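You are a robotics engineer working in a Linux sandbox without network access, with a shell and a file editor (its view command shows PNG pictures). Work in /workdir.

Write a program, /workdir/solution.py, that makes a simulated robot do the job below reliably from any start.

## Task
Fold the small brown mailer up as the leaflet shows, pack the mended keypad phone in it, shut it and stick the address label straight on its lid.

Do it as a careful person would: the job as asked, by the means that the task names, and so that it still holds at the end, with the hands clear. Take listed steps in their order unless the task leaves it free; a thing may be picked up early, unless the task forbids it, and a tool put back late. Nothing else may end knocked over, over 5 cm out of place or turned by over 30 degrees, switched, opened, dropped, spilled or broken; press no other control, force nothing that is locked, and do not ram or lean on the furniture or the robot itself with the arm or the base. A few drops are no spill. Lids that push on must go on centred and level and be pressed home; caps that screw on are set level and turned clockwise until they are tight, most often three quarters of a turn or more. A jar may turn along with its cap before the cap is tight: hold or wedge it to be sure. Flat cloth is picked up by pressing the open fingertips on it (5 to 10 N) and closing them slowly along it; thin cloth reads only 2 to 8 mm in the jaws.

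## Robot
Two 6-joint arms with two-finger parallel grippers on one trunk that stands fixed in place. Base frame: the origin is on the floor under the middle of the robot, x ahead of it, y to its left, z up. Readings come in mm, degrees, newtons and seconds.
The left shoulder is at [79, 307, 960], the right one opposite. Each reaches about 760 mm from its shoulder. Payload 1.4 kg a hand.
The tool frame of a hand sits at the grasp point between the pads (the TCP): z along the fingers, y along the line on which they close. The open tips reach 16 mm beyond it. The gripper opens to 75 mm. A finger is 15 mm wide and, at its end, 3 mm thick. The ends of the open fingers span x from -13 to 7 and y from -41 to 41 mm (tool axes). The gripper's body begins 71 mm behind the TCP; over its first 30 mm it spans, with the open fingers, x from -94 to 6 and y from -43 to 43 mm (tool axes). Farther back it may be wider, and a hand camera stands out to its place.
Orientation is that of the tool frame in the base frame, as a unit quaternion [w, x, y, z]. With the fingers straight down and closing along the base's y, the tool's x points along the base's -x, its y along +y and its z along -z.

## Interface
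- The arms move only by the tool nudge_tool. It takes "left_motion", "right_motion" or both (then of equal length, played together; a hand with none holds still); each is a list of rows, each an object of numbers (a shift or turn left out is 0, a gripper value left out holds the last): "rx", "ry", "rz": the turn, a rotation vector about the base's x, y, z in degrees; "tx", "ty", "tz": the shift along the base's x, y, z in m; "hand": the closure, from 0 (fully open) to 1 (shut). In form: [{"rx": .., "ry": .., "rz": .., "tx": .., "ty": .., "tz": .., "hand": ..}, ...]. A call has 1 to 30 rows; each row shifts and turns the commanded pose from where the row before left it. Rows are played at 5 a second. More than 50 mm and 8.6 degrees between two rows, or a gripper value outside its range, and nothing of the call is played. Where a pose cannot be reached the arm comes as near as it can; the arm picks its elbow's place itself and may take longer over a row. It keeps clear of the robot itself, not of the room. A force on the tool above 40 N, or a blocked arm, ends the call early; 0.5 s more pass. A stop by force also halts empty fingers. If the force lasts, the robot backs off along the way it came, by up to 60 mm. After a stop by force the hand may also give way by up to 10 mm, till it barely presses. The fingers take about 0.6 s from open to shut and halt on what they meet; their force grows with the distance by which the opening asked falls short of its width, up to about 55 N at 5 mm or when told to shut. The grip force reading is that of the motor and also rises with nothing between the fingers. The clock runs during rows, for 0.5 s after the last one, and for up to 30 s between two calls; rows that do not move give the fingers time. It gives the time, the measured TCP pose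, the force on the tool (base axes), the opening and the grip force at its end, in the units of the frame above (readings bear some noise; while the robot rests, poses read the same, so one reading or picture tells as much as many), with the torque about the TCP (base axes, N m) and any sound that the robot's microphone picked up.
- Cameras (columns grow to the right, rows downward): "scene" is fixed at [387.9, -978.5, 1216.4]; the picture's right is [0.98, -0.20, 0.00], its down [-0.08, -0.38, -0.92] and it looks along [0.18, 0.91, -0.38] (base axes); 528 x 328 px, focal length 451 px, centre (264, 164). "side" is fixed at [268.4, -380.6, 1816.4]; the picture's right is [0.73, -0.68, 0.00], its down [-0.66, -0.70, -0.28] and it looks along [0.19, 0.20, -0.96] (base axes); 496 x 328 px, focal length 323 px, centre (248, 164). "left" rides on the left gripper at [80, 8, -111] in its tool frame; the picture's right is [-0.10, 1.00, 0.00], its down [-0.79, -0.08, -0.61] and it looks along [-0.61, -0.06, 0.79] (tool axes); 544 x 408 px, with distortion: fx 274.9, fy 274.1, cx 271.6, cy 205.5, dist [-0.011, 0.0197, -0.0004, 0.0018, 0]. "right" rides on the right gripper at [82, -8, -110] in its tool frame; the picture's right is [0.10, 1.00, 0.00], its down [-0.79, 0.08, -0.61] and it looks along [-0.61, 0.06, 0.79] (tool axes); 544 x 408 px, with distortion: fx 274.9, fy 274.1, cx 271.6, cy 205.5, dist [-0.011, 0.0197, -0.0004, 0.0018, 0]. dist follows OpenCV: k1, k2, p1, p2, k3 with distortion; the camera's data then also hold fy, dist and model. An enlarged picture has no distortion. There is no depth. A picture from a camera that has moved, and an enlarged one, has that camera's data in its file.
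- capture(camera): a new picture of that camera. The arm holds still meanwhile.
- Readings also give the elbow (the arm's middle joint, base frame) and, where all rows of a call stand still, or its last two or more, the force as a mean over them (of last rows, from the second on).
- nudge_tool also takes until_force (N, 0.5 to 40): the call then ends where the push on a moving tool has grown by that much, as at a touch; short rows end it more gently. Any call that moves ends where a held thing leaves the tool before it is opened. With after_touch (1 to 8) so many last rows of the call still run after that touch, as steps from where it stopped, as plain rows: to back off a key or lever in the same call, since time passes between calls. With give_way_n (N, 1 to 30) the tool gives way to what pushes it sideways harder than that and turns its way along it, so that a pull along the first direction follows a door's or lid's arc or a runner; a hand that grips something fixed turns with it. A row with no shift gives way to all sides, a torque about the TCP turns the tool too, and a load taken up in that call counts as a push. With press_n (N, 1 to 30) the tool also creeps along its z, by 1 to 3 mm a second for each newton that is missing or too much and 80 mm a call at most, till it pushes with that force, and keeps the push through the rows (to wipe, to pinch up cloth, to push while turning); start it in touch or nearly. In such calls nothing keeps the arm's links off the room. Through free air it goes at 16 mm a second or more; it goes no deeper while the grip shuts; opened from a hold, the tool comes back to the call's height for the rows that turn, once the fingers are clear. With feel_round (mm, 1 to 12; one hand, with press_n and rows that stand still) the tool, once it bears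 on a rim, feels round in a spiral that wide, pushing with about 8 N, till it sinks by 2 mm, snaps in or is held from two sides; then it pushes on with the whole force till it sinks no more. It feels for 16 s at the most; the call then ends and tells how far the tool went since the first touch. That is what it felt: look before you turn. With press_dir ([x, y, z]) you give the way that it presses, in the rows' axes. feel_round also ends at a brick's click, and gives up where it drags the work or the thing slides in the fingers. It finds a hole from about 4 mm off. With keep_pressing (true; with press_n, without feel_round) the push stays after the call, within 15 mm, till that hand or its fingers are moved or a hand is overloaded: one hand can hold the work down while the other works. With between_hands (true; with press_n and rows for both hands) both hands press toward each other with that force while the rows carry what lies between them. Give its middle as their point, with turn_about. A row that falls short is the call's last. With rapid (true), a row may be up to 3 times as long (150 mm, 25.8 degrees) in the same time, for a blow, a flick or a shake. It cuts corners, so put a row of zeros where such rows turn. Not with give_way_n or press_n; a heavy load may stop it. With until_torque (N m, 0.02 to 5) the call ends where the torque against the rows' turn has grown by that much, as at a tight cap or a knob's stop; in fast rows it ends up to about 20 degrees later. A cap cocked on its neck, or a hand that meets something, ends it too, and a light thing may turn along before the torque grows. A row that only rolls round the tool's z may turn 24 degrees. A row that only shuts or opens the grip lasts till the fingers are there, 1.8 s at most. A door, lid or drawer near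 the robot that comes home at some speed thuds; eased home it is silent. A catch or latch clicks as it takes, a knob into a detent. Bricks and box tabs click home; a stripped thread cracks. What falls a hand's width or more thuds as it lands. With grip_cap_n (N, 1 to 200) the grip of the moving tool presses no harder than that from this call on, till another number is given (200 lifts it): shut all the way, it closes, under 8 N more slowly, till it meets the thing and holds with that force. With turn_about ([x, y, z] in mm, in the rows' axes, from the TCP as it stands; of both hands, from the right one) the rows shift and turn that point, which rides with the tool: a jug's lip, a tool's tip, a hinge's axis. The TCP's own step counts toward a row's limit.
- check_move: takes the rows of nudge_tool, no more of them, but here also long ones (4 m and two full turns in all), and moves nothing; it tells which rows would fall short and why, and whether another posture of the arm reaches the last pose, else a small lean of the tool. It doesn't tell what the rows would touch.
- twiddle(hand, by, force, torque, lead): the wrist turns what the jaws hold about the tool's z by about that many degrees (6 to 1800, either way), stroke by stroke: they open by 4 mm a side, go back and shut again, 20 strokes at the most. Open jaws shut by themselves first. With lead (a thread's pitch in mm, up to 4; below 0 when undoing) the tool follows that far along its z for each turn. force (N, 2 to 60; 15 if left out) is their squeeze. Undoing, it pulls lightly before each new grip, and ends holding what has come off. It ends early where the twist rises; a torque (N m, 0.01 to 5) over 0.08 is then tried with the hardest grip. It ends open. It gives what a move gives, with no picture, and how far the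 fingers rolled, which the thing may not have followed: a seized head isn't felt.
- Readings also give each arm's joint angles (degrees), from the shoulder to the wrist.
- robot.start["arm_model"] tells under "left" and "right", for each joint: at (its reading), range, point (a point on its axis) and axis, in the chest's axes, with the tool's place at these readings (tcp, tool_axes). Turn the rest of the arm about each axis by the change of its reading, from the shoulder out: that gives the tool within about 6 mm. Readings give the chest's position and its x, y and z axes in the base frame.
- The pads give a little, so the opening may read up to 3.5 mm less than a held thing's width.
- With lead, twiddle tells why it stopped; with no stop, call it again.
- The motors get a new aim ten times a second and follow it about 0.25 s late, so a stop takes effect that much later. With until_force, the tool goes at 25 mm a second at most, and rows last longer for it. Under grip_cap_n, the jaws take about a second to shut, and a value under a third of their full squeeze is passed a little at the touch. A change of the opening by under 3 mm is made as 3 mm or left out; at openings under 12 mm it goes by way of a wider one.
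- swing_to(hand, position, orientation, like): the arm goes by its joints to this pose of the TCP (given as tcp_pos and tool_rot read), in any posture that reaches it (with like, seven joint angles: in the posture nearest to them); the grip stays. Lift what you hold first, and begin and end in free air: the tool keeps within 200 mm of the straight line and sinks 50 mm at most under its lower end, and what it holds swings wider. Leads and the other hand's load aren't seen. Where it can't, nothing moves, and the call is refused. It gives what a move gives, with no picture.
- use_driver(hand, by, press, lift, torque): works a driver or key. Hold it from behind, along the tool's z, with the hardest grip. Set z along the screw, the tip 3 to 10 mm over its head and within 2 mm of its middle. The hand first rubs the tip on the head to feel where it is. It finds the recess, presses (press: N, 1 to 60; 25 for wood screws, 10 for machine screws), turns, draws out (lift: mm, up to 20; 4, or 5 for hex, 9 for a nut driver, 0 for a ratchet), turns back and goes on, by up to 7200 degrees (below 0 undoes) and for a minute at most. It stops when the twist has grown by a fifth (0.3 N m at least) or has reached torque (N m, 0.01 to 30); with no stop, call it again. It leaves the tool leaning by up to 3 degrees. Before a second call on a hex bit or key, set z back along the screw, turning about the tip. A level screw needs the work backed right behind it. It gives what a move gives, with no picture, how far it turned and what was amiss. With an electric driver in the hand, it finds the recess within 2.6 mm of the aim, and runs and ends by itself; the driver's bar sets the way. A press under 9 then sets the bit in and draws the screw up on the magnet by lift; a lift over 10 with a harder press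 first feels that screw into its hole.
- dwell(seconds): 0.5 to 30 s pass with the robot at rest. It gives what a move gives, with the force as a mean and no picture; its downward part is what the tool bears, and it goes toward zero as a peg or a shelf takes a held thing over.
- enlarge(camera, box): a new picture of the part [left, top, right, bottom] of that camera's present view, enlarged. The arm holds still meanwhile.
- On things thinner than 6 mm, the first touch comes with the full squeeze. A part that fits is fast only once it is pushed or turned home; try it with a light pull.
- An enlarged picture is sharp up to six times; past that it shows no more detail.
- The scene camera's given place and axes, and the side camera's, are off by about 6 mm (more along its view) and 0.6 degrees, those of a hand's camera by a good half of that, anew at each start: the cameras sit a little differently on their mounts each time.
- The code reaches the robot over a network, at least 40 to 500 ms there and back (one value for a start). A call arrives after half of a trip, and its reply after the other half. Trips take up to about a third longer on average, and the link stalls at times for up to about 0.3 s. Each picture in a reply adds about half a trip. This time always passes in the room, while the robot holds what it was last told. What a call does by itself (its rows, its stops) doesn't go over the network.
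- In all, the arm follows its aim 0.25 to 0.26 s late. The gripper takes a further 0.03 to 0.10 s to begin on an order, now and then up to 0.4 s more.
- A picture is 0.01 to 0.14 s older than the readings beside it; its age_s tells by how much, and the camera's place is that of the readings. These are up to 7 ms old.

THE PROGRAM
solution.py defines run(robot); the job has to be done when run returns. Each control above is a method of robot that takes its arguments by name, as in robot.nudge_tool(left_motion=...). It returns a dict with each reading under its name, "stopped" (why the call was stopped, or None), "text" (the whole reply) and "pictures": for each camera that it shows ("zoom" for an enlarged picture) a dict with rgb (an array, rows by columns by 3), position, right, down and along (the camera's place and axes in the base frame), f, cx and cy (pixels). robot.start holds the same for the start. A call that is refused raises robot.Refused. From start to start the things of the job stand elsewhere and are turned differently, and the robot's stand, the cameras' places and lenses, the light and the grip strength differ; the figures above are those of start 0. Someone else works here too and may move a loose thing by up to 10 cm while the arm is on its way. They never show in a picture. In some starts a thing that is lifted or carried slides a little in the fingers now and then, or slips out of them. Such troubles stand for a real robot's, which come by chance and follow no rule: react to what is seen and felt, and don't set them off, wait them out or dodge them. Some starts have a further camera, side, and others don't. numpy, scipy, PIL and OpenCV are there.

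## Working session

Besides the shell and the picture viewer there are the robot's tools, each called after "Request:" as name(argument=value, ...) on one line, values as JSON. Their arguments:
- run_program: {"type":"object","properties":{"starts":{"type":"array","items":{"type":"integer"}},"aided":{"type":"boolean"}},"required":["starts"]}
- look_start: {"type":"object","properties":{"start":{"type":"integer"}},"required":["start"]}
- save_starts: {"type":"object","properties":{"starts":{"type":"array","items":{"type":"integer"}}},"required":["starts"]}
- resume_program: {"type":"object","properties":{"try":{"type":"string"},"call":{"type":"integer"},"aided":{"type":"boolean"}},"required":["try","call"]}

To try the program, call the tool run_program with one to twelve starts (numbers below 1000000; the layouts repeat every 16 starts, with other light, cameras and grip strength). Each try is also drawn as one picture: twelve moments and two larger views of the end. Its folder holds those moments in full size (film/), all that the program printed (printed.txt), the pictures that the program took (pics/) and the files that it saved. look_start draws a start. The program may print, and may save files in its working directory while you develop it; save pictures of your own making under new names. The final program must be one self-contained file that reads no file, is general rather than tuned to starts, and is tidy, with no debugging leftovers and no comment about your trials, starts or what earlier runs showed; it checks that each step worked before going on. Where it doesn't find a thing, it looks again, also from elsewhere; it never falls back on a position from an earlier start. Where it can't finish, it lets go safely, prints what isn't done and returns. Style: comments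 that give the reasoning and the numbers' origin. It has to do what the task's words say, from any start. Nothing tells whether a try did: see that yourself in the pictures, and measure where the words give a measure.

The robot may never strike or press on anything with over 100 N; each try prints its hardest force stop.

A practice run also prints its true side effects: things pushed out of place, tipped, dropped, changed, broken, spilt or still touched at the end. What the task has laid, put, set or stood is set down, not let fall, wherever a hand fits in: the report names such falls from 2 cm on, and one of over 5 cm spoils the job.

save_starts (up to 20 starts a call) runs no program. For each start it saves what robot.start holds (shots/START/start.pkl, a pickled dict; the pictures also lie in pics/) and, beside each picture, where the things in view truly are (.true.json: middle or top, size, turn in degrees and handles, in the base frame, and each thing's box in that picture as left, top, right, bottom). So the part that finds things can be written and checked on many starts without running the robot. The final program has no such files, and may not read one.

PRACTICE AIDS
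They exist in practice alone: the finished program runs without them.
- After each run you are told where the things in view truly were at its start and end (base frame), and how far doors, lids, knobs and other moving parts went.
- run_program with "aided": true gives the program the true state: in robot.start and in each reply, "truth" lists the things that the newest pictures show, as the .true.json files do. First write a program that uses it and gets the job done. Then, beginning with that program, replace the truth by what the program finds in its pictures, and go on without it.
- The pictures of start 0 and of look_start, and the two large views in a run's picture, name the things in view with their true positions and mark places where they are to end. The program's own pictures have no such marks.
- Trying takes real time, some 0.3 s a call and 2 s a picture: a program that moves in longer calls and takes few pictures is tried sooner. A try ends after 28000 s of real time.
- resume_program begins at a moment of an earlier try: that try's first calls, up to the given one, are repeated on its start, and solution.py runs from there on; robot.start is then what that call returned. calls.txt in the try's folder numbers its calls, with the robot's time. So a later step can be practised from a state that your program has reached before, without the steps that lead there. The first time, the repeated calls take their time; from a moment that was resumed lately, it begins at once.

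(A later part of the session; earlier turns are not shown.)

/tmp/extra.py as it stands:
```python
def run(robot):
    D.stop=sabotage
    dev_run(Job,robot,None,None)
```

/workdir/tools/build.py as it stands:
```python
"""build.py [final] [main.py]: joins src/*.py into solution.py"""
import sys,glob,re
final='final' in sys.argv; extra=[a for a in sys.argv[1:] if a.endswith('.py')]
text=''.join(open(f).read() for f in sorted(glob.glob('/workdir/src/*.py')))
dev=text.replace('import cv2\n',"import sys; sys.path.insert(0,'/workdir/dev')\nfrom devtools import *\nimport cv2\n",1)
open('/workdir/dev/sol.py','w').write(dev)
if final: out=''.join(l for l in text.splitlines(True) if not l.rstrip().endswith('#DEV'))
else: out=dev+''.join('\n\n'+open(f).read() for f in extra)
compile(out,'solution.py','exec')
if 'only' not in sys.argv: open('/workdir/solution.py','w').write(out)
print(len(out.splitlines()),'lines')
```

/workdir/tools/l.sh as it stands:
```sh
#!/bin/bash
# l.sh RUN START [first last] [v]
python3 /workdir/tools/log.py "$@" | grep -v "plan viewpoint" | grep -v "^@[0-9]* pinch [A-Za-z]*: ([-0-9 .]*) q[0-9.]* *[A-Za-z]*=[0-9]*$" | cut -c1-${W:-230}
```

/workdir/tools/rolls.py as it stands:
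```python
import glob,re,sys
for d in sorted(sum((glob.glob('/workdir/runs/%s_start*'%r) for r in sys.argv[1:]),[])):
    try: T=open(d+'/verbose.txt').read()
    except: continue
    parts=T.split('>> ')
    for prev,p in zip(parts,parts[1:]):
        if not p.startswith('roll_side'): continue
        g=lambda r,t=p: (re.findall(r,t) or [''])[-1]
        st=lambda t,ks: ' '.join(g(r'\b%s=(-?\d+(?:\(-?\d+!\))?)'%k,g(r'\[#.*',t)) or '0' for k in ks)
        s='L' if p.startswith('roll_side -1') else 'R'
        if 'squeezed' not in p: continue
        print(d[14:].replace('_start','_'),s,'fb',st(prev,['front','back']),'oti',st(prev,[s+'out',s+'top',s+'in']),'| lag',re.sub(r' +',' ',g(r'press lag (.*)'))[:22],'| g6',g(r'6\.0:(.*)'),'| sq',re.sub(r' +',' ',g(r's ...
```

```bash
cd /workdir; cat src/30_arm.py; cat src/45_moves.py; cat src/20_card.py
```

```text
# ---------------------------------------------------------------------------------------------------- the arms
HANDS = {-1: "left", 1: "right"}
JOINTS = [0, 1, 3, 4, 5, 6]  # the third of the seven readings belongs to no joint
OPEN = 75.0
TIP = np.array([0, 0, 16.0])  # the point between the fingertips, in the tool's frame
# What the joints do under load, from the readings beside camera poses: the servo's stiffness (N m per radian), the
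# give of the link that no reading shows (radians per N m), its slack, and the lag that friction usually causes.
SERVO = np.array([80, 80, 80, 10, 10, 10.0])
GIVE = np.array([0, 0.045, -0.07, 0.72, 0.85, 0]) * RAD
SLACK = np.array([-0.165, -0.07, -0.04, -0.02, -0.06, -0.03]) * RAD
FRICTION = np.array([0.2, 1.0, 0.95, 0.75, 0.7, 0.6]) * RAD
MASSES = np.array([1.47, 0.98, 0.47, 0.40, 0.55])  # kg: upper arm, forearm, two wrist links, gripper
UNCALIBRATED = np.eye(18)[16] * -0.9  # see Arm.calibrate; both shoulder mounts nod by about 0.9 degrees


def place(R, p, point=TIP):
    """Tool poses with the rotations R that put a point of the tool at p. Takes whole arrays."""
    R = np.asarray(R)
    p = np.asarray(p, float) - (R @ np.asarray(point, float)[..., None])[..., 0]
    T = np.zeros(p.shape[:-1] + (4, 4))
    T[..., :3, :3], T[..., :3, 3], T[..., 3, 3] = R, p, 1
    return T


def read_pose(reply, hand):
    w, x, y, z = reply[hand + "_tool_rot"]
    return pose(Rotation.from_quat([x, y, z, w]).as_matrix(), reply[hand + "_tcp_pos"])


def camera_pose(picture):
    R = np.stack([picture["right"], picture["down"], picture["along"]], 1)
    return pose(Rotation.from_matrix(R).as_matrix(), picture["position"])


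class Chain:
    """The arm as its readings see it. Joint angles are in radians."""

    def __init__(self, model, chest):
        self.home = np.radians(model["at"])[JOINTS]
        self.limits = np.radians(model["range"])[JOINTS]
        self.points = np.array(model["point"])[JOINTS] + chest
        self.axes = unit(np.array(model["axis"])[JOINTS])
        R = Rotation.from_matrix(np.array(model["tool_axes"]).T).as_matrix()
        self.tool = pose(R, np.array(model["tcp"]) + chest)

    def links(self, q):
        """The tool's pose, and a point on each joint's axis and its direction."""
        R, p, points, directions = np.eye(3), np.zeros(3), np.empty((6, 3)), np.empty((6, 3))
        for i in range(6):
            points[i], directions[i] = R @ self.points[i] + p, R @ self.axes[i]
            R = R @ from_rotvec(self.axes[i] * (q[i] - self.home[i]))
            p = points[i] - R @ self.points[i]
        return pose(R, p) @ self.tool, points, directions

    def forward(self, q):
        return self.links(q)[0]

    def jacobian(self, q):
        T, points, directions = self.links(q)
        return T, np.vstack([np.cross(directions, T[:3, 3] - points).T, directions.T])

    def inverse(self, T, q, limited=True):
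        """Joint angles for T, from q on, and the mm that they fall short (a radian counts as 200 mm)."""
        weights = np.array([1, 1, 1, 200, 200, 200.0])
        for _ in range(40):
            now, J = self.jacobian(q)
            error, J = diff(T, now) * weights, J * weights[:, None]
            if np.abs(error).max() < 0.01:
                break
            step = np.linalg.solve(J.T @ J + 10 * np.eye(6), J.T @ error)
            q = q + step * min(1, 0.4 / np.abs(step).max())
            q = np.clip(q, *self.limits.T) if limited else q
        return q, np.linalg.norm(error)


class Arm:
    """One soft arm: where its tool truly is, and what to command so that it gets somewhere and pushes there.

    A joint stops short of its command by its friction, and gives way to a load like a spring. Both are added to
    the commands beforehand, which makes the arm exact in free air and lets it press with a chosen force.
    """

    def __init__(self, side, start):
        self.side, self.name = side, HANDS[side]
        self.chain = Chain(start["arm_model"][self.name], np.round(start["chest position"], -1))
        self.read(start)
        self.command_q = self.q.copy()
        self.nominal_mount = inv(read_pose(start, self.name)) @ camera_pose(start["pictures"][self.name])
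        self.offset, self.friction = np.zeros(6), FRICTION.copy()
        self.doubt = np.tile(np.diag([0.15, 0.3]) ** 2 * RAD ** 2, (6, 1, 1))  # of offset and friction
        self.opening, self.load, self.travelled = OPEN, np.zeros(9), np.zeros(6)
        self.cargo = None  # points of a thing that it carries, in the tool's frame
        self.calibrate(UNCALIBRATED)
        self.restart(start)

    def calibrate(self, x):
        """x: six joint zeros, shift and turn of the camera's mount, shift and turn of the shoulder."""
        shoulder = pose(None, self.chain.points[0])
        self.zero = x[:6] * RAD
        self.mount = self.nominal_mount @ pose(from_rotvec(x[9:12] * RAD), x[6:9])
        self.base = shoulder @ pose(from_rotvec(x[15:18] * RAD), x[12:15]) @ inv(shoulder)
        self.goal, self.goal_q = self.pose(), self.q.copy()

    def read(self, reply):
        rough = np.radians(reply[self.name + "_joint angles"])[JOINTS]
        self.q = self.chain.inverse(read_pose(reply, self.name), rough, limited=False)[0]
        self.width = reply[self.name + "_width"]

    def restart(self, reply):
        """After a stop, the robot takes the place it has reached for its command, though not exactly."""
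        self.command, self.command_q = read_pose(reply, self.name), self.q.copy()
        self.goal, self.goal_q = self.pose(), self.q.copy()
        self.heading, self.adrift = np.zeros(6), True

    def gravity(self, q):
        T, points, directions = self.chain.links(q)
        centres = np.array([points[1:3].mean(0), points[2:4].mean(0), points[4], points[5], apply(T, (-45, 0, -110))])
        borne = MASSES * (np.arange(1, 6) >= np.arange(6)[:, None])
        lever = ((centres - points[:, None]) * borne[..., None]).sum(1) / 1000
        return -9.81 * (directions[:, 0] * lever[:, 1] - directions[:, 1] * lever[:, 0])

    def friction_at(self, q):
        """The shoulder's friction grows with the weight it bears."""
        return self.friction + np.eye(6)[1] * 0.13 * RAD * (abs(self.gravity(q)[1]) - 7)

    def bent(self):
        """The joint angles with the give and slack that the readings miss."""
        lag, friction = self.command_q - self.q, self.friction_at(self.q)
        torque = SERVO * (lag - self.offset - np.clip(lag - self.offset, -friction, friction))
        return self.q + GIVE * (self.gravity(self.q) - torque) + SLACK * np.clip(lag / FRICTION, -1, 1)

    def pose(self):
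        return self.base @ self.chain.forward(self.bent() + self.zero)

    def compliance(self, point):
        """How far a point of the tool gives way, in mm per N."""
        T, J = self.chain.jacobian(self.q)
        moves = J[:3] + np.cross(J[3:].T, T[:3, :3] @ point).T
        return moves @ np.diag(1 / SERVO + GIVE) @ moves.T / 1000

    def plan(self, path, loads):
        """The poses to command for a path of true poses. A load is force, point of the tool, and torque (N mm)."""
        q, resting, heading, travelled, commands = self.goal_q, self.q, self.heading, np.zeros(6), []
        for T, load in zip(path, loads):
            q, short = self.chain.inverse(inv(self.base) @ T, q + self.zero + GIVE * self.gravity(q))
            if short > 15:
                raise Failed(f"the {self.name} arm does not reach")
            q = q - self.zero - GIVE * self.gravity(q)
            step = q - resting
            moving = np.abs(step) > 0.12 * RAD
            travelled = np.where(moving & (np.sign(step) != heading), 0, travelled) + np.abs(step) * moving
            heading, resting = np.where(moving, np.sign(step), heading), np.where(moving, q, resting)
            wrench = np.r_[load[:3], np.cross(T[:3, :3] @ load[3:6], load[:3]) + load[6:]]
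            spring = self.chain.jacobian(q)[1].T @ wrench / 1000 * (1 / SERVO + GIVE)
            commands.append(q + self.offset + heading * (0.9 * self.friction_at(q) - SLACK) + spring)
        state = dict(goal=path[-1], goal_q=q, heading=heading, travelled=travelled, load=loads[-1], command_q=commands[-1])
        return [self.chain.forward(c) for c in commands], state

    def learn(self):
        """After a move through free air, a Kalman filter per joint updates its offset and its friction."""
        lag = self.command_q - self.q - self.offset - self.heading * self.friction_at(self.q)
        self.doubt += np.diag([0.05, 0.03]) ** 2 * RAD ** 2
        for i in np.flatnonzero(self.travelled > 0.8 * RAD):
            seen = np.array([1, self.heading[i]])
            gain = self.doubt[i] @ seen / (seen @ self.doubt[i] @ seen + (0.2 * RAD) ** 2)
            self.offset[i] += gain[0] * np.clip(lag[i], -RAD, RAD)
            self.friction[i] += gain[1] * np.clip(lag[i], -RAD, RAD)
            self.doubt[i] -= np.outer(gain, seen @ self.doubt[i])


def load(force, point=TIP, torque=(0, 0, 0)):
    """What a point of the tool is to exert."""
    return np.r_[force, point, torque].astype(float)


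def padded(values, n):
    values = list(values)
    return values + values[-1:] * (n - len(values))


class Rig:
    """Both arms behind the robot's calls."""

    def __init__(self, robot):
        self.robot = robot
        self.arms = {side: Arm(side, robot.start) for side in HANDS}
        self.stopped, self.heard = None, ""

    def call(self, name, **arguments):
        reply = getattr(self.robot, name)(**arguments)
        dev_call(self, name, reply)  #DEV
        if "left_tcp_pos" in reply:
            for arm in self.arms.values():
                arm.read(reply)
        return reply

    def play(self, moves, rest=1, free=False, cap=None, resumes=4):
        """moves: arm -> (true poses, openings, loads), one row each; shorter lists hold their last value."""
        n = max(len(path) for path, _, _ in moves.values())
        moves = {arm: [padded(values, n) for values in move] for arm, move in moves.items()}
        plans = {arm: arm.plan(path, loads) for arm, (path, _, loads) in moves.items()}
        rows, source = {arm: [] for arm in moves}, []
        for k in range(n):
            steps = {arm: diff(plan[k], plan[k - 1] if k else arm.command) for arm, (plan, _) in plans.items()}
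            parts = int(np.ceil(max(max(1, np.linalg.norm(d[:3]) / 49, np.linalg.norm(d[3:]) / RAD / 8.5)
                                    for d in steps.values())))  # a row may have 50 mm and 8.6 degrees
            source += [k] * parts
            for arm, d in steps.items():
                row = np.r_[d[:3] / parts / 1000, d[3:] / RAD / parts, np.clip(1 - moves[arm][1][k] / OPEN, 0, 1)]
                rows[arm] += [dict(zip(("tx", "ty", "tz", "rx", "ry", "rz", "hand"), row.tolist()))] * parts
        source += [n - 1] * rest
        for arm, (plan, state) in plans.items():
            vars(arm).update(state, command=plan[-1], opening=moves[arm][1][-1])
            rows[arm] += [{"hand": rows[arm][-1]["hand"]}] * rest
        options, self.heard = {} if cap is None else {"grip_cap_n": cap}, ""
        for first in range(0, len(source), 30):
            reply = self.call("nudge_tool", **{a.name + "_motion": rows[a][first:first + 30] for a in moves}, **options)
            self.stopped, self.heard = reply["stopped"], self.heard + reply["text"]
            if self.stopped:
                # A stop lets go of both arms' commands, also of an arm that only stood and pressed.
                for arm in self.arms.values():
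                    if arm not in moves and arm.load[:3].any():
                        moves[arm] = [[arm.goal] * n, [arm.opening] * n, [arm.load] * n]
                    arm.restart(reply)
                # Card that slips off a finger counts as a thing lost, but is no reason to stop folding.
                if "left the tool" in self.stopped and resumes:
                    row = [int(word) for word in self.stopped.split() if word.isdigit()][:1] or [1]
                    k = source[min(first + row[0], len(source)) - 1]
                    left = {arm: [values[k:] for values in move] for arm, move in moves.items()}
                    return self.play(left, rest, False, cap, resumes - 1)
                raise Stopped(self.stopped)
        for arm in moves:
            arm.adrift |= f"{arm.name} hand out of reach" in self.heard
            if free and arm.adrift and not arm.load[:3].any():
                self.anchor(arm)
            elif free:
                arm.learn()

    def anchor(self, arm):
        """Rows are relative, so after a stop the robot's command is not exactly known. A swing sets it anew."""
        arm.command_q = arm.command_q - arm.offset
        arm.command = arm.chain.forward(arm.command_q)
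        x, y, z, w = Rotation.from_matrix(arm.command[:3, :3]).as_quat().tolist()
        try:
            self.call("swing_to", hand=arm.name, position=arm.command[:3, 3].tolist(), orientation=[w, x, y, z],
                      like=np.insert(np.degrees(arm.command_q), 2, 0).tolist())
        except self.robot.Refused as refusal:
            dev_log("  swing refused", refusal)  #DEV
            arm.restart(self.call("dwell", seconds=0.5))
            return
        arm.offset, arm.adrift = np.zeros(6), False
        arm.doubt[:, 0], arm.doubt[:, :, 0], arm.doubt[:, 0, 0] = 0, 0, (0.15 * RAD) ** 2
        dev_log("  anchored", arm.name, *[(a.command_q - a.q) / RAD for a in self.arms.values()], verbose=True)  #DEV

    def dwell(self, seconds):
        self.call("dwell", seconds=seconds)


# ---------------------------------------------------------------------------------------------------- moving
class Mover(Room):
    """Moves of the hands that all steps share."""

    def __init__(self, robot):
        super().__init__()
        self.rig = Rig(robot)
        self.arms = self.rig.arms

    def tip(self, arm, point=TIP):
        """Where a point of the tool is, in the mailer's frame."""
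        return apply(inv(self.M) @ arm.pose(), point)

    def together(self, moves, **options):
        """moves: arm -> (poses, opening, force). Opening and force are one value or a list; None keeps the opening."""
        full = {}
        for arm, (path, opening, force) in moves.items():
            loads = [f if len(f) == 9 else load(f) for f in np.atleast_2d(np.zeros(3) if force is None else force)]
            full[arm] = (path, np.atleast_1d(arm.opening if opening is None else opening), loads)
        self.rig.play(full, **options)

    def go(self, arm, path, opening=None, force=None, **options):
        self.together({arm: (path, opening, force)}, **options)

    def stay(self, arm, rows, opening=None, force=None, **options):
        self.go(arm, [arm.goal] * rows, opening, force, **options)

    def via(self, arm, keys, step=8, turn=5, opening=None, force=None, **options):
        """Straight from one key pose to the next."""
        path, openings = [arm.goal], [arm.opening]
        for T, width in zip(keys, np.broadcast_to(arm.opening if opening is None else opening, len(keys))):
            part = line(path[-1], T, step, turn)
            path += part
            openings += list(np.linspace(openings[-1], width, len(part) + 1)[1:])
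        self.go(arm, path[1:], openings[1:], force, **options)

    def route(self, arm, goal, opening, other):
        """The shortest of some detours (higher, farther out, nearer) that is clear: poses, openings and spare room."""
        def numbers(T):
            back, lean, spin = Rotation.from_matrix(AHEAD.T @ T[:3, :3] @ UPRIGHT.T).as_euler("XYZ", degrees=True)
            return np.r_[apply(T, TIP), lean * arm.side, back, wrap(spin * arm.side - 30) + 30]  # as the wrist turns

        def poses(x):
            return place(AHEAD @ hand_turn(arm.side, x[..., 3:]), x[..., :3])

        start, end, routes = numbers(arm.goal), numbers(goal), []
        for height in (0, 815, 850, 900, 960):
            a, b = (np.r_[x[:2], max(x[2], height), x[3:]] for x in (start, end))
            routes += [(start, a, a + (b - a) * np.repeat([0.5, turn], 3) - (near, arm.side * out, 0, 0, 0, 0), b, end)
                       for turn in (0.5, 0, 1) for out in (0, 80, 160) for near in (0, 80, 150)]
        routes = np.array(routes)
        widths = np.array([arm.opening, arm.opening, (arm.opening + opening) / 2, opening, opening])
        t = np.linspace(0, 1, 7)[1:, None]
        samples = poses((routes[:, :-1, None] * (1 - t) + routes[:, 1:, None] * t).reshape(len(routes), -1, 6))
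        sampled_widths = np.interp(np.arange(1, 25) / 6, range(5), widths)
        spare = self.spare(arm, samples[:1], sampled_widths, other=other)
        if spare[0] < 8:
            spare = self.spare(arm, samples, sampled_widths, other=other)
        lengths = np.linalg.norm(np.diff(routes[:len(spare)], axis=1), axis=-1).sum(1)
        k = np.argmax(np.minimum(spare, 8) - lengths / 100)
        path, openings = [], []
        for i, (a, b) in enumerate(zip(routes[k], routes[k][1:])):
            n = int(np.ceil(max(np.linalg.norm((b - a)[:3]) / 40, np.abs(b - a)[3:].sum() / 9)))
            path += list(poses(np.linspace(a, b, n + 1)[1:])) if n else []
            openings += list(np.linspace(widths[i], widths[i + 1], n + 1)[1:])
        dev_route(self, arm, samples[k:k + 1], sampled_widths, other, spare[k])  #DEV
        return path or [goal], openings[:-1] + [opening], spare[k]

    def standing(self, arm):
        return swept(arm, [arm.goal], arm.opening)

    def travel(self, arm, goal, opening=None, **options):
        path, openings, spare = self.route(arm, goal, arm.opening if opening is None else opening,
                                           self.standing(self.arms[-arm.side]))
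        if spare < -25:
            raise Failed(f"no way for the {arm.name} hand")
        self.go(arm, path, openings, **{"free": True, **options})

    def travel_both(self, goals, opening, **options):
        """goals: side -> pose. The hands go at the same time if they stay apart, else one after the other."""
        routes = {self.arms[side]: self.route(self.arms[side], T, opening, ()) for side, T in goals.items()}
        n = max(len(path) for path, _, _ in routes.values())
        a, b = (body(arm, np.array(padded(path, n)), padded(widths, n))[0] for arm, (path, widths, _) in routes.items())
        if apart(a, b) > 0 and min(spare for _, _, spare in routes.values()) > -25:
            self.together({arm: (path, widths, None) for arm, (path, widths, _) in routes.items()}, free=True, **options)
            return
        blocked = {s: self.route(self.arms[s], T, opening, self.standing(self.arms[-s]))[2] for s, T in goals.items()}
        for side in sorted(goals, key=blocked.get, reverse=True):
            self.travel(self.arms[side], goals[side], opening, **options)


# ---------------------------------------------------------------------------------------------------- the mailer
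# The cut of the blank, measured in pictures taken from straight above: its right half, from the thumb notch in the
# front wall round to the middle of the tuck flap.
BLANK = mirrored([
    (0, -91.1), (5.6, -92.6), (9.6, -96.6), (11.1, -102), (90.8, -102), (90.8, -100), (114, -98.4), (140, -84.4),
    (140, -60.5), (137, -57.3), (137, -55.1), (142, -55.1), (142, -51.6), (194.3, -48.5), (194.3, -38),
    (196.4, -36.5), (196.4, -20.5), (194.3, -19), (194.3, 19), (196.4, 20.5), (196.4, 36.5), (194.3, 38),
    (194.3, 48.5), (142, 51.6), (142, 55.1), (137, 55.1), (137, 57.3), (140, 60.5), (140, 84.4), (114, 98.4),
    (90.8, 100), (90.8, 101.5), (83, 101.5), (83, 105.5), (89, 106.8), (100, 113.9), (109.6, 126.3), (116.4, 139.3),
    (121, 149.3), (121, 186.5), (82.4, 200.2), (82.4, 206.3), (77.5, 206.3), (77.5, 228.5), (75.2, 235.8),
    (70.8, 242), (64.6, 246.2), (57.5, 248.4), (0, 248.4)])
BLANK_SHAPE = Outline(BLANK)
LETTER = {1: "R", -1: "L"}


class Panel:
    """A stiff part of the blank. It hangs on its parent by a crease through `hinge`, and lies toward `outward`."""

    def __init__(self, parent, hinge, outward, points):
        self.parent, self.outline = parent, Outline(points)
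        self.hinge = np.array([*hinge, -CARD / 2])
        self.axis = np.array([outward[1], -outward[0], 0.0])


def cut_panels():
    """Parents come before their children. A crease reads 0 when flat and 90 when folded up."""
    panels = {
        "base": Panel(None, (0, 0), (0, 1), rectangle(186, 108)),
        "front": Panel("base", (0, -54), (0, -1), mirrored([(0, -91), (8, -94), (11, -102), (90.8, -102), (90.8, -54)])),
        "back": Panel("base", (0, 54), (0, 1), mirrored([(90.8, 54), (90.8, 101.7)])),
        "lid": Panel("back", (0, 102), (0, 1), mirrored([(82.4, 102), (82.4, 206.5)])),
        "tuck": Panel("lid", (0, 207), (0, 1), mirrored(
            [(77.5, 207), (77.5, 228.5), (75.2, 235.8), (70.8, 242), (64.6, 246.2), (57.5, 248.4)]))}
    ear = [(90, 57.3), (137, 57.3), (140, 60.5), (140, 84.4), (114, 98.4), (90, 100)]
    # On either side: front and back ear, outer wall, wall top, inner wall with its two tabs, and the lid's wing.
    halves = {
        "fear": ("front", 90, [(x, -y) for x, y in ear[::-1]]),
        "bear": ("back", 90, ear),
        "out": ("base", 93, [(93, -55.1), (141, -55.1), (141, 55.1), (93, 55.1)]),
        "top": ("out", 141, [(141, -51.6), (148, -51.3), (148, 51.3), (141, 51.6)]),
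        "in": ("top", 148, [(148, -51.3), (194.3, -48.5), (194.3, -38), (196.4, -36.5), (196.4, -20.5), (194.3, -19),
                            (194.3, 19), (196.4, 20.5), (196.4, 36.5), (194.3, 38), (194.3, 48.5), (148, 51.3)]),
        "wing": ("lid", 82, [(82, 105.5), (89, 106.8), (100, 113.9), (109.6, 126.3), (116.4, 139.3), (121, 149.3),
                             (121, 186.5), (82, 200.2)])}
    for side, letter in LETTER.items():
        for name, (parent, x, points) in halves.items():
            panels[letter + name] = Panel(letter + parent if parent in halves else parent, (side * x, 0), (side, 0),
                                          [(side * a, b) for a, b in points[::side]])
    return panels


PANELS = cut_panels()
CREASES = list(PANELS)[1:]


def side_creases(side, *angles):
    """Names the angles of a side's outer wall, wall top, inner wall and two ears."""
    return {LETTER[side] + name: angle for name, angle in zip(("out", "top", "in", "fear", "bear"), angles)}


LATCHED = {side: {**side_creases(side, 90, 80, 99, 88, 88), "front": 89, "back": 89} for side in LETTER}
SPRUNG = {side: side_creases(side, 60, 35, 75) for side in LETTER}  # rolled over, but the tabs have not caught


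def latched(angles, side):
    outer, top, inner = (angles[LETTER[side] + name] for name in ("out", "top", "in"))
    return outer > 82 and top + inner > 165


def frames(angles):
    """For each panel, the pose that takes a point of the flat blank to the mailer's frame.

    The angle "tilt" rocks the whole mailer about the front crease.
    """
    out = {"base": about((0, -54, -CARD), EX, angles.get("tilt", 0))}
    for name in CREASES:
        panel = PANELS[name]
        out[name] = out[panel.parent] @ about(panel.hinge, panel.axis, angles.get(name, 0))
    return out
```

```bash
cd /workdir; python3 tools/rolls.py 081; echo; W=220 tools/l.sh 081 34 | tail -40
```

```text
081_11 L fb 77 64 oti 43 0 26 | lag [-1.7 2.9 5.4] -1.8 | g6 F4,-4 e-0,-7 w-0 | 6.0:F4,-5 e0,-7 w-0 | 6.0:F5,-6 e0,-8 w-1 | sq 8.9 [-90.7 7.2 22.9] | roll 18 15.8 CLICK
081_11 R fb 88 87 oti 44 0 23(18!) | lag  | g6 F-3,-4 e1,-8 w0 | 6.0:F-4,-5 e0,-2 w0 | sq 16.5 [85.7 4.6 25.9] | roll 18 14.6 CLICK
081_32 L fb 79 64 oti 42 0 23 | lag [-1.4 -5.4 8.7] 2.4 | g6 F4,-6 e0,-4 w-0 | sq 8.6 [-88.6 -7.3 10.4] | roll 26 24.1 => 52 37 76 84 71
081_32 L fb 84 71 oti 52 37 76 | lag [-1.4 0.2 6.7] -0.5 | g6 F4,-1 e2,-2 w-1 | sq 8.2 [-90.4 -3.2 14.3] | roll 26 22.4 => 52 36 76 84 71
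081_32 L fb 84 71 oti 52 36 76 | lag [-3.2 2.5 6.4] -0.7 | g6 F4,-1 e2,-6 w5 | 6.0:F5,-1 e1,-6 w4 | 6.0:F6,-2 e0,-6 w3 | sq 8.2 [-91. 1.3 9.1] | roll 26 24.1 => 52 33 75 84 71
081_34 L fb 74 66 oti 43 0 24(18!) | lag [-5.7 1.3 7. ] -0.0 | g6 F3,-5 e-1,-6 w-0 | 6.0:F4,-6 e-1,-4 w-1 | sq 18.5 [-84.1 4.9 21.4] | roll 6 10.8 CLICK
081_34 R fb 89 89 oti 44 -3(1!) 26(21!) | lag  | g6 F-3,-4 e-0,-7 w-1 | 6.0:F-4,-5 e-0,-6 w-1 | 6.0:F-5,-6 e-0,-5 w-1 | sq 18.2 [85.6 6.5 21.3] | roll 6 10.5 CLICK
081_41 L fb 78 68 oti 43 0 24 | lag [0.5 0.3 4.9] -0.9 | g6 F4,-4 e-1,-9 w0 | 6.0:F4,-5 e-1,-10 w0 | 6.0:F5,-6 e-1,-9 w0 | sq 13.7 [-86.7 4.1 26. ] | roll 26 10.0 => 52 34 75 83 74
081_41 L fb 83 74 oti 52 34 75 | lag [12.3 -0.7 -1.5] -1.0 | g6 F3,-1 e1,-2 w0 | sq 9.0 [-97.9 -6.6 1.5] | roll 18 15.4 => 89 80(60!) 99(120!) 93(81!) 99(82!)

 blank [390.8 27.1 116 ] 0.63; bench 150.0 344.0 [602.6 -3.2 -104 ] phone [406.3 240.2 22.3] label [352.5 -322.3 -101.9]; (384 16 116.) 
@49 pinch Lin: station [384 15.7 115.9] inf -> ((17.1), ([370, 130, -64])) 14; move phone [605 295 120]; phone lies [1.4 -0.6 -179.6]; (384 16 116.) 
@66 pinch Lin: station [384.1 15.7 116.1] inf -> ((17.1), ([370, 130, -64])) 14; no place for the phone 1 0; way 12; (391 92 179.) 
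@81 pinch Lin: station [390.8 91.6 178.8] inf -> ((17.1), ([370, 130, -64])) 14; no place for the phone 1 0; way 12; (368 136 -111.) 
@96 pinch Lin: station [367.9 135.7 -111.1] 31.0 -> ((17.1), ([370, 130, -64])) 14; no place for the phone 1 0; way 12; (379 125 -75.) 
@111 pinch Lin: move phone [245 -20 -90]; !left the tool; FAILED the phone is not in the hand; (378 124 -74.)  phone found [487.6 208 -69.3];
@133 pinch Lin: move phone [245 -20 -90]; phone lies [1.1 1.5 -0.1]; (378 125 -74.) 
@149 pinch Lin: (379 122 -74.) Lin=9
@162 pinch Lin: (378 123 -75.) Lin=19
@175 pinch Rin: (377 125 -75.) Rin=8 <Rin=8(3!)>
@188 pinch Rin: (377 125 -74.) Rin=17 <Rin=17(11!)>
@201 pinch front: plan pinch right reach -65; (377 125 -74.) Rtop=-4 front=15 <Rin=17(11!)> <Rtop=-4(1!)>
@214 pinch Rin: (376 127 -74.) Rin=26 <Rin=26(20!)> <Rtop=-5(0!)>
@227 pinch front: plan pinch right reach -8; (377 128 -74.) front=27 <Rin=26(20!)> <Rtop=-5(0!)>
@240 lift_front: plan right trunk -19; (379 128 -73.) front=42 <Rin=26(20!)> <Rtop=-5(0!)>
@258 prop_back: (389 135 -70.) front=15 <Rin=26(20!)> <Rtop=-5(0!)>
@276 pinch front: plan pinch right reach -8; station [388.7 135.1 -70.3] inf -> ((21.8), ([330, 70, -82])) 14; plan carry_phone left trunk -9; move phone [230 310 60]; phone lies [1.4 -2.5 -0.4]; (389 135 -70.)  <Rin=26(
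@292 pinch front: plan pinch right reach -8; station [388.8 134.7 -70.2] inf -> ((21.8), ([330, 70, -82])) 14; no place for the phone -16 0; way 19; (339 79 -81.)  <Rin=26(20!)> <Rtop=-6(0!)>
@307 pinch front: plan pinch right reach -8; plan carry_phone left reach -9; move phone [575 295 90]; phone lies [-2.3 -0.1 180 ]; (339 79 -81.)  <Rin=26(20!)> <Rtop=-6(0!)>
@323 pinch front: plan pinch right reach -8; !limit at 40 N; FAILED stopped in row 8 (right hand): the force on the tool passed its limit at 40 N (the readings are from af; (345 81 -80.) front=24 <Rin=26(20!)> <Rtop=-6(0
@343 lift_front: plan right trunk -9; station [345.5 80.6 -80.1] 27.0 -> ((17.1), ([370, 130, -64])) 14; way 0; (371 123 -68.)  <Rin=26(20!)> <Rtop=-6(0!)> phone found [583.2 335.3 77.2];
@364 lift_front: plan right trunk -21; station [371.3 122.6 -67.5] 22.0 -> ((17.1), ([370, 130, -64])) 14; way 0; (372 122 -67.) front=45 <Rin=26(20!)> <Rtop=-6(0!)>
@385 prop_back: station [372.2 122.4 -67.1] 23.0 -> ((17.1), ([370, 130, -64])) 14; way 0; (378 111 -67.) back=39 front=35
@404 raise_back: station [378.5 111.3 -67.2] 13.0 -> (0.0, ([410, 10, -88])) 1; way 43; (408 26 -83.) back=36 <Rin=26(20!)> <Rtop=-6(0!)>
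@419 raise_back: (404 19 -83.) back=72
@438 raise_front: (405 18 -83.) front=82
@460 fold_ear 1 back: (406 19 -83.) Rbear=84 Rtop=-7 back=68
@478 fold_ear 1 front: plan right label -19; station [405.6 18.6 -83.4] inf -> ((2.0), ([410, 70, -82])) 2; way 91; (413 66 -83.) 
@489 fold_ear 1 front: (414 66 -83.) Rfear=87 front=75
@506 fold_ear -1 back: (415 65 -83.) Lbear=84
@524 fold_ear -1 front: (414 66 -83.) Lfear=85
@541 lift_side -1: (413 64 -83.) Lin=24 Lout=43 <Lin=24(18!)>
@565 roll_side -1: !left the tool; !click; (408 61 -86.) Lout=90 back=90 front=89 Lin=0 Lbear=0 Lfear=0
@607 lift_side 1: (411 59 -85.) Rout=44 Rtop=-3 <Rin=26(21!)> <Rtop=-3(1!)>
@632 roll_side 1: !left the tool; !click; (412 60 -85.) Rout=90 Rin=0 Rtop=0 Rbear=0 Rfear=0
@675 pack: phone lies [0.1 -2.6 -0 ]; (429 -47 -103.) Lwing=96 Rbear=88 Rfear=-9 Rin=-4 back=19 tuck=57 <q0.20> <MERR [-79.  -1.   3.]> <Lwing=96(-1!)> <Rtop=1(81!)> <back=19(90!)> <tuck=57(0!)> (542 -105 -146.) back=-5 
```

```bash
cd /workdir; W=220 tools/l.sh 081 19 | tail -40; cat tools/go.sh; cat tools/l.sh; ls dev tools
```

```text
 blank [356 -102.3 104 ] 0.53; bench 150.0 248.0 [638.2 -85.2 -98 ] phone [332.7 185.8 -7.7] label [387.5 -366.3 -97.6]; (340 -104 108.) 
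@49 pinch Lin: station [340.2 -103.6 108.2] inf -> ((7.3), ([370, 10, -88])) 14; move phone [230 190 -90]; phone lies [0.1 1.9 0.8]; (341 -103 108.) 
@65 pinch Lin: station [340.6 -103.3 108.3] inf -> ((7.3), ([370, 10, -88])) 14; way 18; (377 -34 169.) 
@80 pinch Lin: station [377 -34.3 169.4] inf -> ((7.3), ([370, 10, -88])) 14; way 18; (435 45 -146.)  (436 45 -146.) 
@99 pinch Lin: station [436.2 45.4 -146.1] inf -> ((7.3), ([370, 10, -88])) 14; way 17; (365 12 -95.) 
@114 pinch Lin: (364 9 -95.) Lin=10
@127 pinch Lin: (365 2 -96.) Lin=20
@140 pinch Rin: (367 7 -96.) Rin=11
@153 pinch Rin: (368 8 -96.) Rin=20
@166 pinch front: plan pinch right reach -47; !limit at 40 N; FAILED stopped in row 3 (right hand): the force on the tool passed its limit at 40 N (the readings are from af; (368 8 -96.)  phone found [231.5 189.6 -89.9];
@196 pinch front: plan pinch right reach -47; (375 9 -95.) front=14
@209 pinch front: plan pinch right reach -48; (383 9 -95.) front=22
@222 lift_front: (387 7 -93.) front=40
@240 prop_back: (392 8 -92.) front=15
@258 pinch front: (398 8 -92.) front=24
@271 lift_front: plan right trunk -23; (398 8 -92.) front=44
@292 prop_back: !limit at 40 N; (400 12 -93.) back=-12 front=12 lid=15 <q0.87> <back=-12(0!)>
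@313 pinch front: plan pinch right reach -48; !limit at 40 N; FAILED stopped in row 10 (right hand): the force on the tool passed its limit at 40 N (the readings are from a; (405 12 -93.) Lbear=6 Lout=-4 Rbear=4 Rout=-4 
@345 pinch front: plan pinch right reach -49; (404 12 -93.) Rin=23 front=27 Lout=0 <q0.85> <Lbear=8(0!)> <Rout=-5(0!)> <back=-13(0!)> (406 13 -93.) Lfear=-4 Rbear=0 <Lbear=5(0!)> <back=-12(0!)>
@362 lift_front: plan right trunk -21; (408 11 -93.) Lin=23 Lout=-4 Rfear=-4 front=39 <q0.87> <MERR [0. 4. 1.]> <Lout=-4(0!)> <Rout=-5(0!)> <back=-13(0!)> <front=39(46!)>
@383 prop_back: !limit at 40 N; (403 13 -93.) front=22 lid=31 back=0 Lbear=0 Lout=0 Rout=0 Lfear=0 Rfear=0 <q0.57> <MERR [-1. -3.  1.]> <Rin=23(19!)> <front=22(16!)> (407 13 -93.) Rout=-4 back=-9 front=13 lid=12 <back=-9
@408 pinch front: plan pinch right reach -48; (408 12 -93.) Lbear=5 Lout=-4 front=23 <Rout=-5(0!)> <back=-10(0!)>
@421 lift_front: plan right trunk -24; (410 12 -93.) front=39 <Rin=23(19!)> <Rout=-5(0!)> <back=-10(0!)>
@442 prop_back: (404 7 -93.) Lwing=4 Rbear=4 back=-14 front=14 lid=19 Lout=0 <q0.86> <Lbear=5(0!)> <Rin=23(19!)> <back=-14(0!)> END #460 t980 wall1042 cpu205;
#!/bin/bash
# go.sh 'setup code' [ck tuple] [first]
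cd /workdir; printf 'def run(robot):\n    %s\n    dev_run(Job,robot,%s,%s)\n' "${1:-pass}" "${2:-None}" "${3:-None}" > /tmp/extra.py; python3 tools/build.py /tmp/extra.py
#!/bin/bash
# l.sh RUN START [first last] [v]
python3 /workdir/tools/log.py "$@" | grep -v "plan viewpoint" | grep -v "^@[0-9]* pinch [A-Za-z]*: ([-0-9 .]*) q[0-9.]* *[A-Za-z]*=[0-9]*$" | cut -c1-${W:-230}
dev:
__pycache__
base.py
blank.py
card.py
data.py
devtools.py
ex.py
fake.py
geo.py
job.py
looks.py
off.py
old_solution.py
plan.py
probe_fit.py
rig.py
sol.py
steps.py
trk.py
trk_eval.py
trk_show.py

tools:
build.py
dry.sh
ed.py
fitarm.py
fitarm2.py
fitarm3.py
fric.py
go.sh
l.sh
last.sh
layouts.py
log.py
log.sh
m.py
mont.py
outl.py
pk.py
pnp.py
rect.py
rolls.py
scan.py
z.py
```

```bash
cd /workdir; W=900 tools/l.sh 081 34 660 800 v | tail -12; ls runs | grep 081; ls runs/081_start34 | head; ls runs/081_start34/pics | tail -30
```

```text
  File "/workdir/dev/devtools.py", line 101, in dev_run
  job.finish()
  ~~~~~~~~~~^^
  File "solution.py", line 2531, in finish
  self.take_stock(mishap)
  ~~~~~~~~~~~~~~~^^^^^^^^
  File "solution.py", line 2509, in take_stock
  views = self.look()
  File "solution.py", line 1412, in look
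  raise Lost("the mailer cannot be made out")
  <run_path>.Lost: the mailer cannot be made out
  END #708 t1504 wall1738 cpu261
081_start11
081_start19
081_start32
081_start34
081_start41
calls.txt
ck_111.pkl
ck_133.pkl
ck_149.pkl
ck_162.pkl
ck_175.pkl
ck_188.pkl
ck_201.pkl
ck_214.pkl
ck_227.pkl
749_right.json
749_right.png
750_zoom.json
750_zoom.png
753_left.json
753_left.png
754_right.json
754_right.png
755_zoom.json
755_zoom.png
757_left.json
757_left.png
758_right.json
758_right.png
760_left.json
760_left.png
761_right.json
761_right.png
763_left.json
763_left.png
764_right.json
764_right.png
765_zoom.json
765_zoom.png
767_left.json
767_left.png
768_right.json
768_right.png
769_zoom.json
769_zoom.png
```

```bash
cd /workdir; cat src/85_finishing.py
```

```text
# ---------------------------------------------------------------------------------------------------- packing and shutting
LID_TOP = 46.0  # height of the shut lid in the mailer's frame


class Packer(Folder):
    """The steps from the open box on."""

    def carry_phone(self, target, most_roll=0, high=30):
        """Takes the phone by its long sides and sets it down; rolled a little, the hand keeps off the upright lid."""
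        arm = self.arms[-1 if self.phone[1, 3] > -60 else 1]
        blocks, self.blocks = self.blocks, self.all_but("phone")

        def ends(x):  # x: the hand's lean along the phone, the roll at the end, and which way round it takes the phone
            grip = place(hand_turn(arm.side, vector(x[..., 0], 0, 90)), (0, 0, 3))
            roll = place(turned("XZ", x[..., 1], 0), vector(0, 0, PHONE[1] / 2 * sin(np.abs(x[..., 1]))), np.zeros(3))
            way_round = place(turned("XZ", 0, 180 * (x[..., 2] > 0)), (0, 0, 0), np.zeros(3))
            return self.phone @ way_round @ grip, target @ roll @ grip

        def make(x):
            return inv(self.M) @ np.stack([shift(T, EZ * up) for T in ends(x) for up in (70, 35, 0)], 1)

        try:
            take, put = ends(self.best(arm, make, [5, most_roll / 2, 0], [33, most_roll / 2, 1], [OPEN] * 3 + [60] * 3)[1])
        finally:
            self.blocks = blocks
        yield
        self.travel(arm, shift(take, 70 * EZ), OPEN, cap=200, rest=2)
        seen = find_phone([self.picture(arm)])
        x, y, yaw = (np.inf, 0, 0) if seen is None else xy_yaw(inv(self.phone) @ seen)
        dev_log("  phone close-up", np.array([x, y, yaw]), verbose=True)  #DEV
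        if np.hypot(x, y) > 15 or abs(sin(yaw)) > sin(12):
            raise Failed("the phone is not where it was")
        take = self.phone @ level(x, y, wrap(2 * yaw) / 2, 0) @ inv(self.phone) @ take
        self.blocks = self.all_but("phone")
        self.via(arm, [shift(take, 30 * EZ), take], step=12, free=True)
        self.stay(arm, 6, 0, cap=20)
        self.check_phone(arm)
        self.via(arm, [shift(take, high * EZ)], step=20)
        self.check_phone(arm)
        arm.cargo = apply(inv(put) @ target, edge_samples(rectangle(*PHONE[:2]), 20)[0])
        try:
            self.travel(arm, shift(put, high * EZ), free=False)
        except Failed:  # back to where it came from, rather than let it fall
            put, target = take, self.phone
            self.travel(arm, shift(put, high * EZ), free=False)
        finally:
            arm.cargo = None
        self.check_phone(arm)
        self.via(arm, [shift(put, 8 * EZ)], step=14)
        self.via(arm, [put], step=3)
        dev_peek(self, "set down")  #DEV
        self.stay(arm, 3, 62)
        self.via(arm, [shift(put, 70 * EZ)], step=20, rest=2)
        seen = find_phone([self.picture(arm)], target[2, 3])
        dev_log("  phone lies", None if seen is None else xy_yaw(inv(target) @ seen))  #DEV
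        if seen is None:
            raise Failed("the phone is not where it was put")
        self.note_phone(seen)

    @staticmethod
    def check_phone(arm):
        if abs(arm.width - PHONE[1]) > 7:
            raise Failed("the phone is not in the hand")

    def pack(self):
        return self.carry_phone(self.M @ pose(None, (0, -2, 0)), 12, 70)

    def twist(self, name, side, last, rest, grip, like, span, also=lambda u: {}):
        """Clamps a flap of the lid and turns the wrist about its crease, so that the lid itself bears no load.

        grip(x) is the point to clamp; x[0] slants the fingers in the flap's plane.
        """
        arm, bent = self.arms[side], self.angles[name]

        def key(u, x):
            creases = {name: u, **also(u)}
            turn = turned("ZX", -side * x[..., 0], 0) @ axes(-EY, side * EX)
            T = frames(self.state(**creases))[name] @ place(turn, vector(*grip(x), -CARD / 2))
            return Touch(T, T[..., :3, 2], creases)

        plan = Plan(self, arm, key, [(bent, 55), (bent, 0)], np.linspace(bent, last, 7), [(rest, 0), (rest, 55)], like, span,
                    [name], wide=38)
        hold = (self.plan_rail if self.latched(-side) else self.plan_floor)(self.arms[-side], plan.space)
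        yield
        self.approach(plan)
        self.hold(hold)
        self.enter(plan)
        self.stay(arm, 7, 0)
        dev_log("  clamp", arm.width, verbose=True)  #DEV
        self.through(arm, [plan.at(u) for u in np.linspace(bent, last, int(abs(last - bent) / 7) + 2)[1:]], step=8, turn=8)
        dev_peek(self, "twisted")  #DEV
        self.rig.dwell(5 if name == "tuck" else 15)
        self.through(arm, [plan.at(u) for u in np.linspace(last, rest, int(abs(last - rest) / 8) + 2)[1:]], step=8, turn=8, rest=0)
        self.stay(arm, 2, plan.wide, rest=0)
        self.leave(plan)
        self.unhold(hold.arm)
        self.angles[name] = rest

    def fold_wing(self, side, last=146, rest=86):
        return self.twist(LETTER[side] + "wing", side, last, rest, lambda x: (side * x[..., 2], x[..., 1]), [42, 172, 106], [8, 4, 2])

    def flatten_wing(self, side):
        """A wing that has got bent forward too early stands in the way of the side wall's top."""
        return self.fold_wing(side, -10 - 0.7 * self.angles[LETTER[side] + "wing"], 0)

    def fold_tuck(self):
        """The wrist cannot turn far enough by itself, so the lid is leaned back for the last part."""
        lid = self.angles["lid"]
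        return self.twist("tuck", -1, 100, 55, lambda x: (-x[..., 1], 222), [30, 0], [15, 25],
                          lambda u: {"lid": np.interp(u, (65, 100), (lid, -24))})

    def shut_lid(self):
        """Takes lid and tuck flap between the fingers like a V, swings that down into the box and presses it home."""
        arm, lid, tuck = self.arms[-1], min(self.angles["lid"], 20), self.angles["tuck"]
        swung = min(self.angles["lid"] - lid, 40)  # a lid that was down before has not sprung back all the way
        # Lid and tuck, the front finger's stand-off, the gap behind the lid, the distance from the crease, more tilt.
        table = [(lid, tuck, 22, 14, 33, 16), (lid, tuck, 7, 14, 33, 10), (max(lid, 4), max(70, tuck), 1, 14, 31, 4),
                 (max(lid, 7), max(92, tuck + 8), 1, 12, 30, 0), (max(lid, 12), 107, 0, 7, 30, 0), (20, 119, 0, 0, 30, 0)]

        def key(u, x):
            """Up to stage 5 the V forms; from there on u - 5 is the angle by which it has swung down."""
            a, b, off, gap, r, more = between(table, u)
            creases, turn = {"lid": a, "tuck": b}, hand_turn(-1, vector(x[..., 0], x[..., 1] + more, 90))
            p, behind = self.spot("tuck", 8, 207 + r, off, creases), self.spot("lid", 8, 207, gap, creases)
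            normal = frames(self.state(**creases))["lid"][:3, 2]
            opening = (behind - p) @ normal / (turn[..., 1] @ normal)
            point, swing = TIP - EY * opening[..., None] / 2, max(u - 5, swung)
            T = about((0, 54, 46.5), EX, swing) @ place(turn, p, point)
            return Touch(T, -EZ, {"lid": a + swing, "tuck": b}, opening - 3 * (u > 5), point)

        plan = Plan(self, arm, key, [(0,), (1,)], (2, 3, 4, 5, 20, 40, 62), [], [10, -8], [15, 12], ["tuck", "lid", "front"])
        yield
        self.approach(plan, cap=40)
        self.enter(plan, step=10)
        self.exact(arm, plan.at(1).point)
        force = self.guide(plan, (1, 2, 3, 4, 5), -2 * EZ, 14, 3.5, EY)
        self.work(arm, [plan.at(5).pose] * 2, plan.at(5.01).opening, force, rest=0)
        self.work(arm, [plan.at(u).pose for u in np.linspace(5, 17, 4)[1:] + swung], None, -3.2 * EZ)
        dev_peek(self, "swung")  #DEV
        # The hand turns no faster than the lid comes down: an overfolded tuck would not press on the front wall.
        self.follow(plan, 17 + swung, 62, 9, 0, 2.6, most=10, tolerance=5)
        self.press_home(arm, plan.at(62).pose, 57)
        self.angles.update(lid=90, tuck=90)

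    def press_lid(self):
        """The tuck flap is in, but the lid has come up again. The longer it is held down, the less it springs."""
        arm, lid = self.arms[-1], self.angles["lid"]
        plan = Plan(self, arm, self.sweeping(arm, "lid", -20, 190, lid - 1, 90, 0), [(lid, 5, 0, 0, 45), (lid, 5)], (lid, 90),
                    [(90, 50)], [20, 10, 40] * 2, [20, 20, 50] * 2, ["lid", "tuck", "front"])
        yield
        self.approach(plan)
        self.enter(plan)
        self.follow(plan, lid, 90, 9, 0.2, 3, most=12, push=-EZ)
        self.work(arm, [plan.at(90).pose] * 2, None, -15 * EZ)
        self.rig.dwell(30)
        self.stay(arm, 3, None, [-8 * EZ, -3 * EZ, 0 * EZ], rest=0)
        self.leave(plan)
        self.angles["lid"] = 90

    def shut(self):
        return self.angles["lid"] + self.angles["back"] > 174

    def press_home(self, arm, T, tilt):
        """The finger on the lid stays and presses, while the other one opens out of the way over the front wall."""
        on_lid, upright = apply(T, TIP + EY * arm.width / 2), rot(EX, -tilt) @ T[:3, :3]
        depth = on_lid[2] - LID_TOP - 2
        # The hand's tilt, the opening, how far the finger has sunk, and its force.
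        table = [(tilt, arm.width, 0, 3), (30, arm.width + 2, 0, 3), (15, arm.width + 9, 0, 3), (6, 44, 2, 3),
                 (6, 56, 10, 4), (6, 56, depth, 7), (6, 56, depth, 15)]
        for u in range(1, len(table)):
            tilts, openings, sunk, forces = np.transpose([between(table, v) for v in (u - 0.67, u - 0.33, u)])
            points = TIP + EY * openings[:, None] / 2
            self.work(arm, place(turned("XZ", tilts, 0) @ upright, on_lid - EZ * sunk[:, None], points), openings,
                      -EZ * forces[:, None], points)
            dev_peek(self, "home %d" % u)  #DEV
        self.rig.dwell(15)
        self.stay(arm, 3, None, [-8 * EZ, -3 * EZ, 0 * EZ], rest=0)
        self.via(arm, [shift(arm.goal, 70 * EZ)], rest=0)
```

```bash
cd /workdir; grep -n "" runs/081_start34/calls.txt | sed -n '674,700p' | cut -c1-160; ls runs/081_start34/pics | awk -F_ '$1>=725 && $1<=755' | grep png | tr '\n' ' '; grep -n "phone lies" runs/081_start34/printed.txt | tail -2; ls runs/081_start34/film
```

```text
674:674 1434.2 s enlarge
675:675 1436.8 s nudge_tool
676:676 1441.5 s nudge_tool
677:677 1441.7 s capture
678:678 1444.2 s nudge_tool
679:679 1446.4 s nudge_tool
680:680 1448.1 s nudge_tool
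681:681 1451.9 s nudge_tool
682:682 1453.8 s nudge_tool
683:683 1455.3 s nudge_tool
684:684 1456.9 s nudge_tool
685:685 1458.8 s nudge_tool
686:686 1459.1 s capture
687:687 1462.2 s nudge_tool
688:688 1462.4 s capture
689:689 1462.8 s capture
690:690 1468.1 s enlarge
691:691 1470.7 s nudge_tool
692:692 1471.0 s capture
693:693 1471.4 s capture
694:694 1474.6 s enlarge
695:695 1478.6 s nudge_tool
696:696 1478.8 s capture
697:697 1479.2 s capture
698:698 1481.7 s nudge_tool
699:699 1481.9 s capture
700:700 1482.2 s capture
732_left.png 733_right.png 734_zoom.png 737_left.png 746_left.png 748_left.png 749_right.png 750_zoom.png 753_left.png 754_right.png 755_zoom.png 00_0s.png
01_40s.png
02_100s.png
03_146s.png
04_236s.png
05_337s.png
06_524s.png
07_727s.png
08_919s.png
09_1077s.png
10_1324s.png
11_1510s.png
```

```bash
cd /workdir; cat tools/m.py; python3 tools/m.py runs/081_start34 3 520 732_left 734_zoom 737_left 746_left 748_left 750_zoom
```

```text
"""m.py run_dir cols width names…: montage into view/a.png"""
import sys,cv2,numpy as np,glob
d,cols,w=sys.argv[1],int(sys.argv[2]),int(sys.argv[3]); ims=[]
for n in sys.argv[4:]:
    f=glob.glob(f'/workdir/runs/{d}/pics/{n}*.png')[0]; i=cv2.imread(f); i=cv2.resize(i,(w,int(w*i.shape[0]/i.shape[1])),interpolation=cv2.INTER_AREA); cv2.putText(i,n,(3,14),0,.5,(0,0,255),1); ims.append(i)
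h=max(i.shape[0] for i in ims); W=np.zeros((h*((len(ims)+cols-1)//cols),w*cols,3),np.uint8)
for k,i in enumerate(ims): W[k//cols*h:k//cols*h+i.shape[0],k%cols*w:k%cols*w+w]=i
cv2.imwrite('/workdir/view/a.png',W)Traceback (most recent call last):
  File "/workdir/tools/m.py", line 5, in <module>
    f=glob.glob(f'/workdir/runs/{d}/pics/{n}*.png')[0]; i=cv2.imread(f); i=cv2.resize(i,(w,int(w*i.shape[0]/i.shape[1])),interpolation=cv2.INTER_AREA); cv2.putText(i,n,(3,14),0,.5,(0,0,255),1); ims.append(i)
      ~~~~~~~~~~~~~~~~~~~~~~~~~~~~~~~~~~~~~~~~~~~~~^^^
IndexError: list index out of range
```

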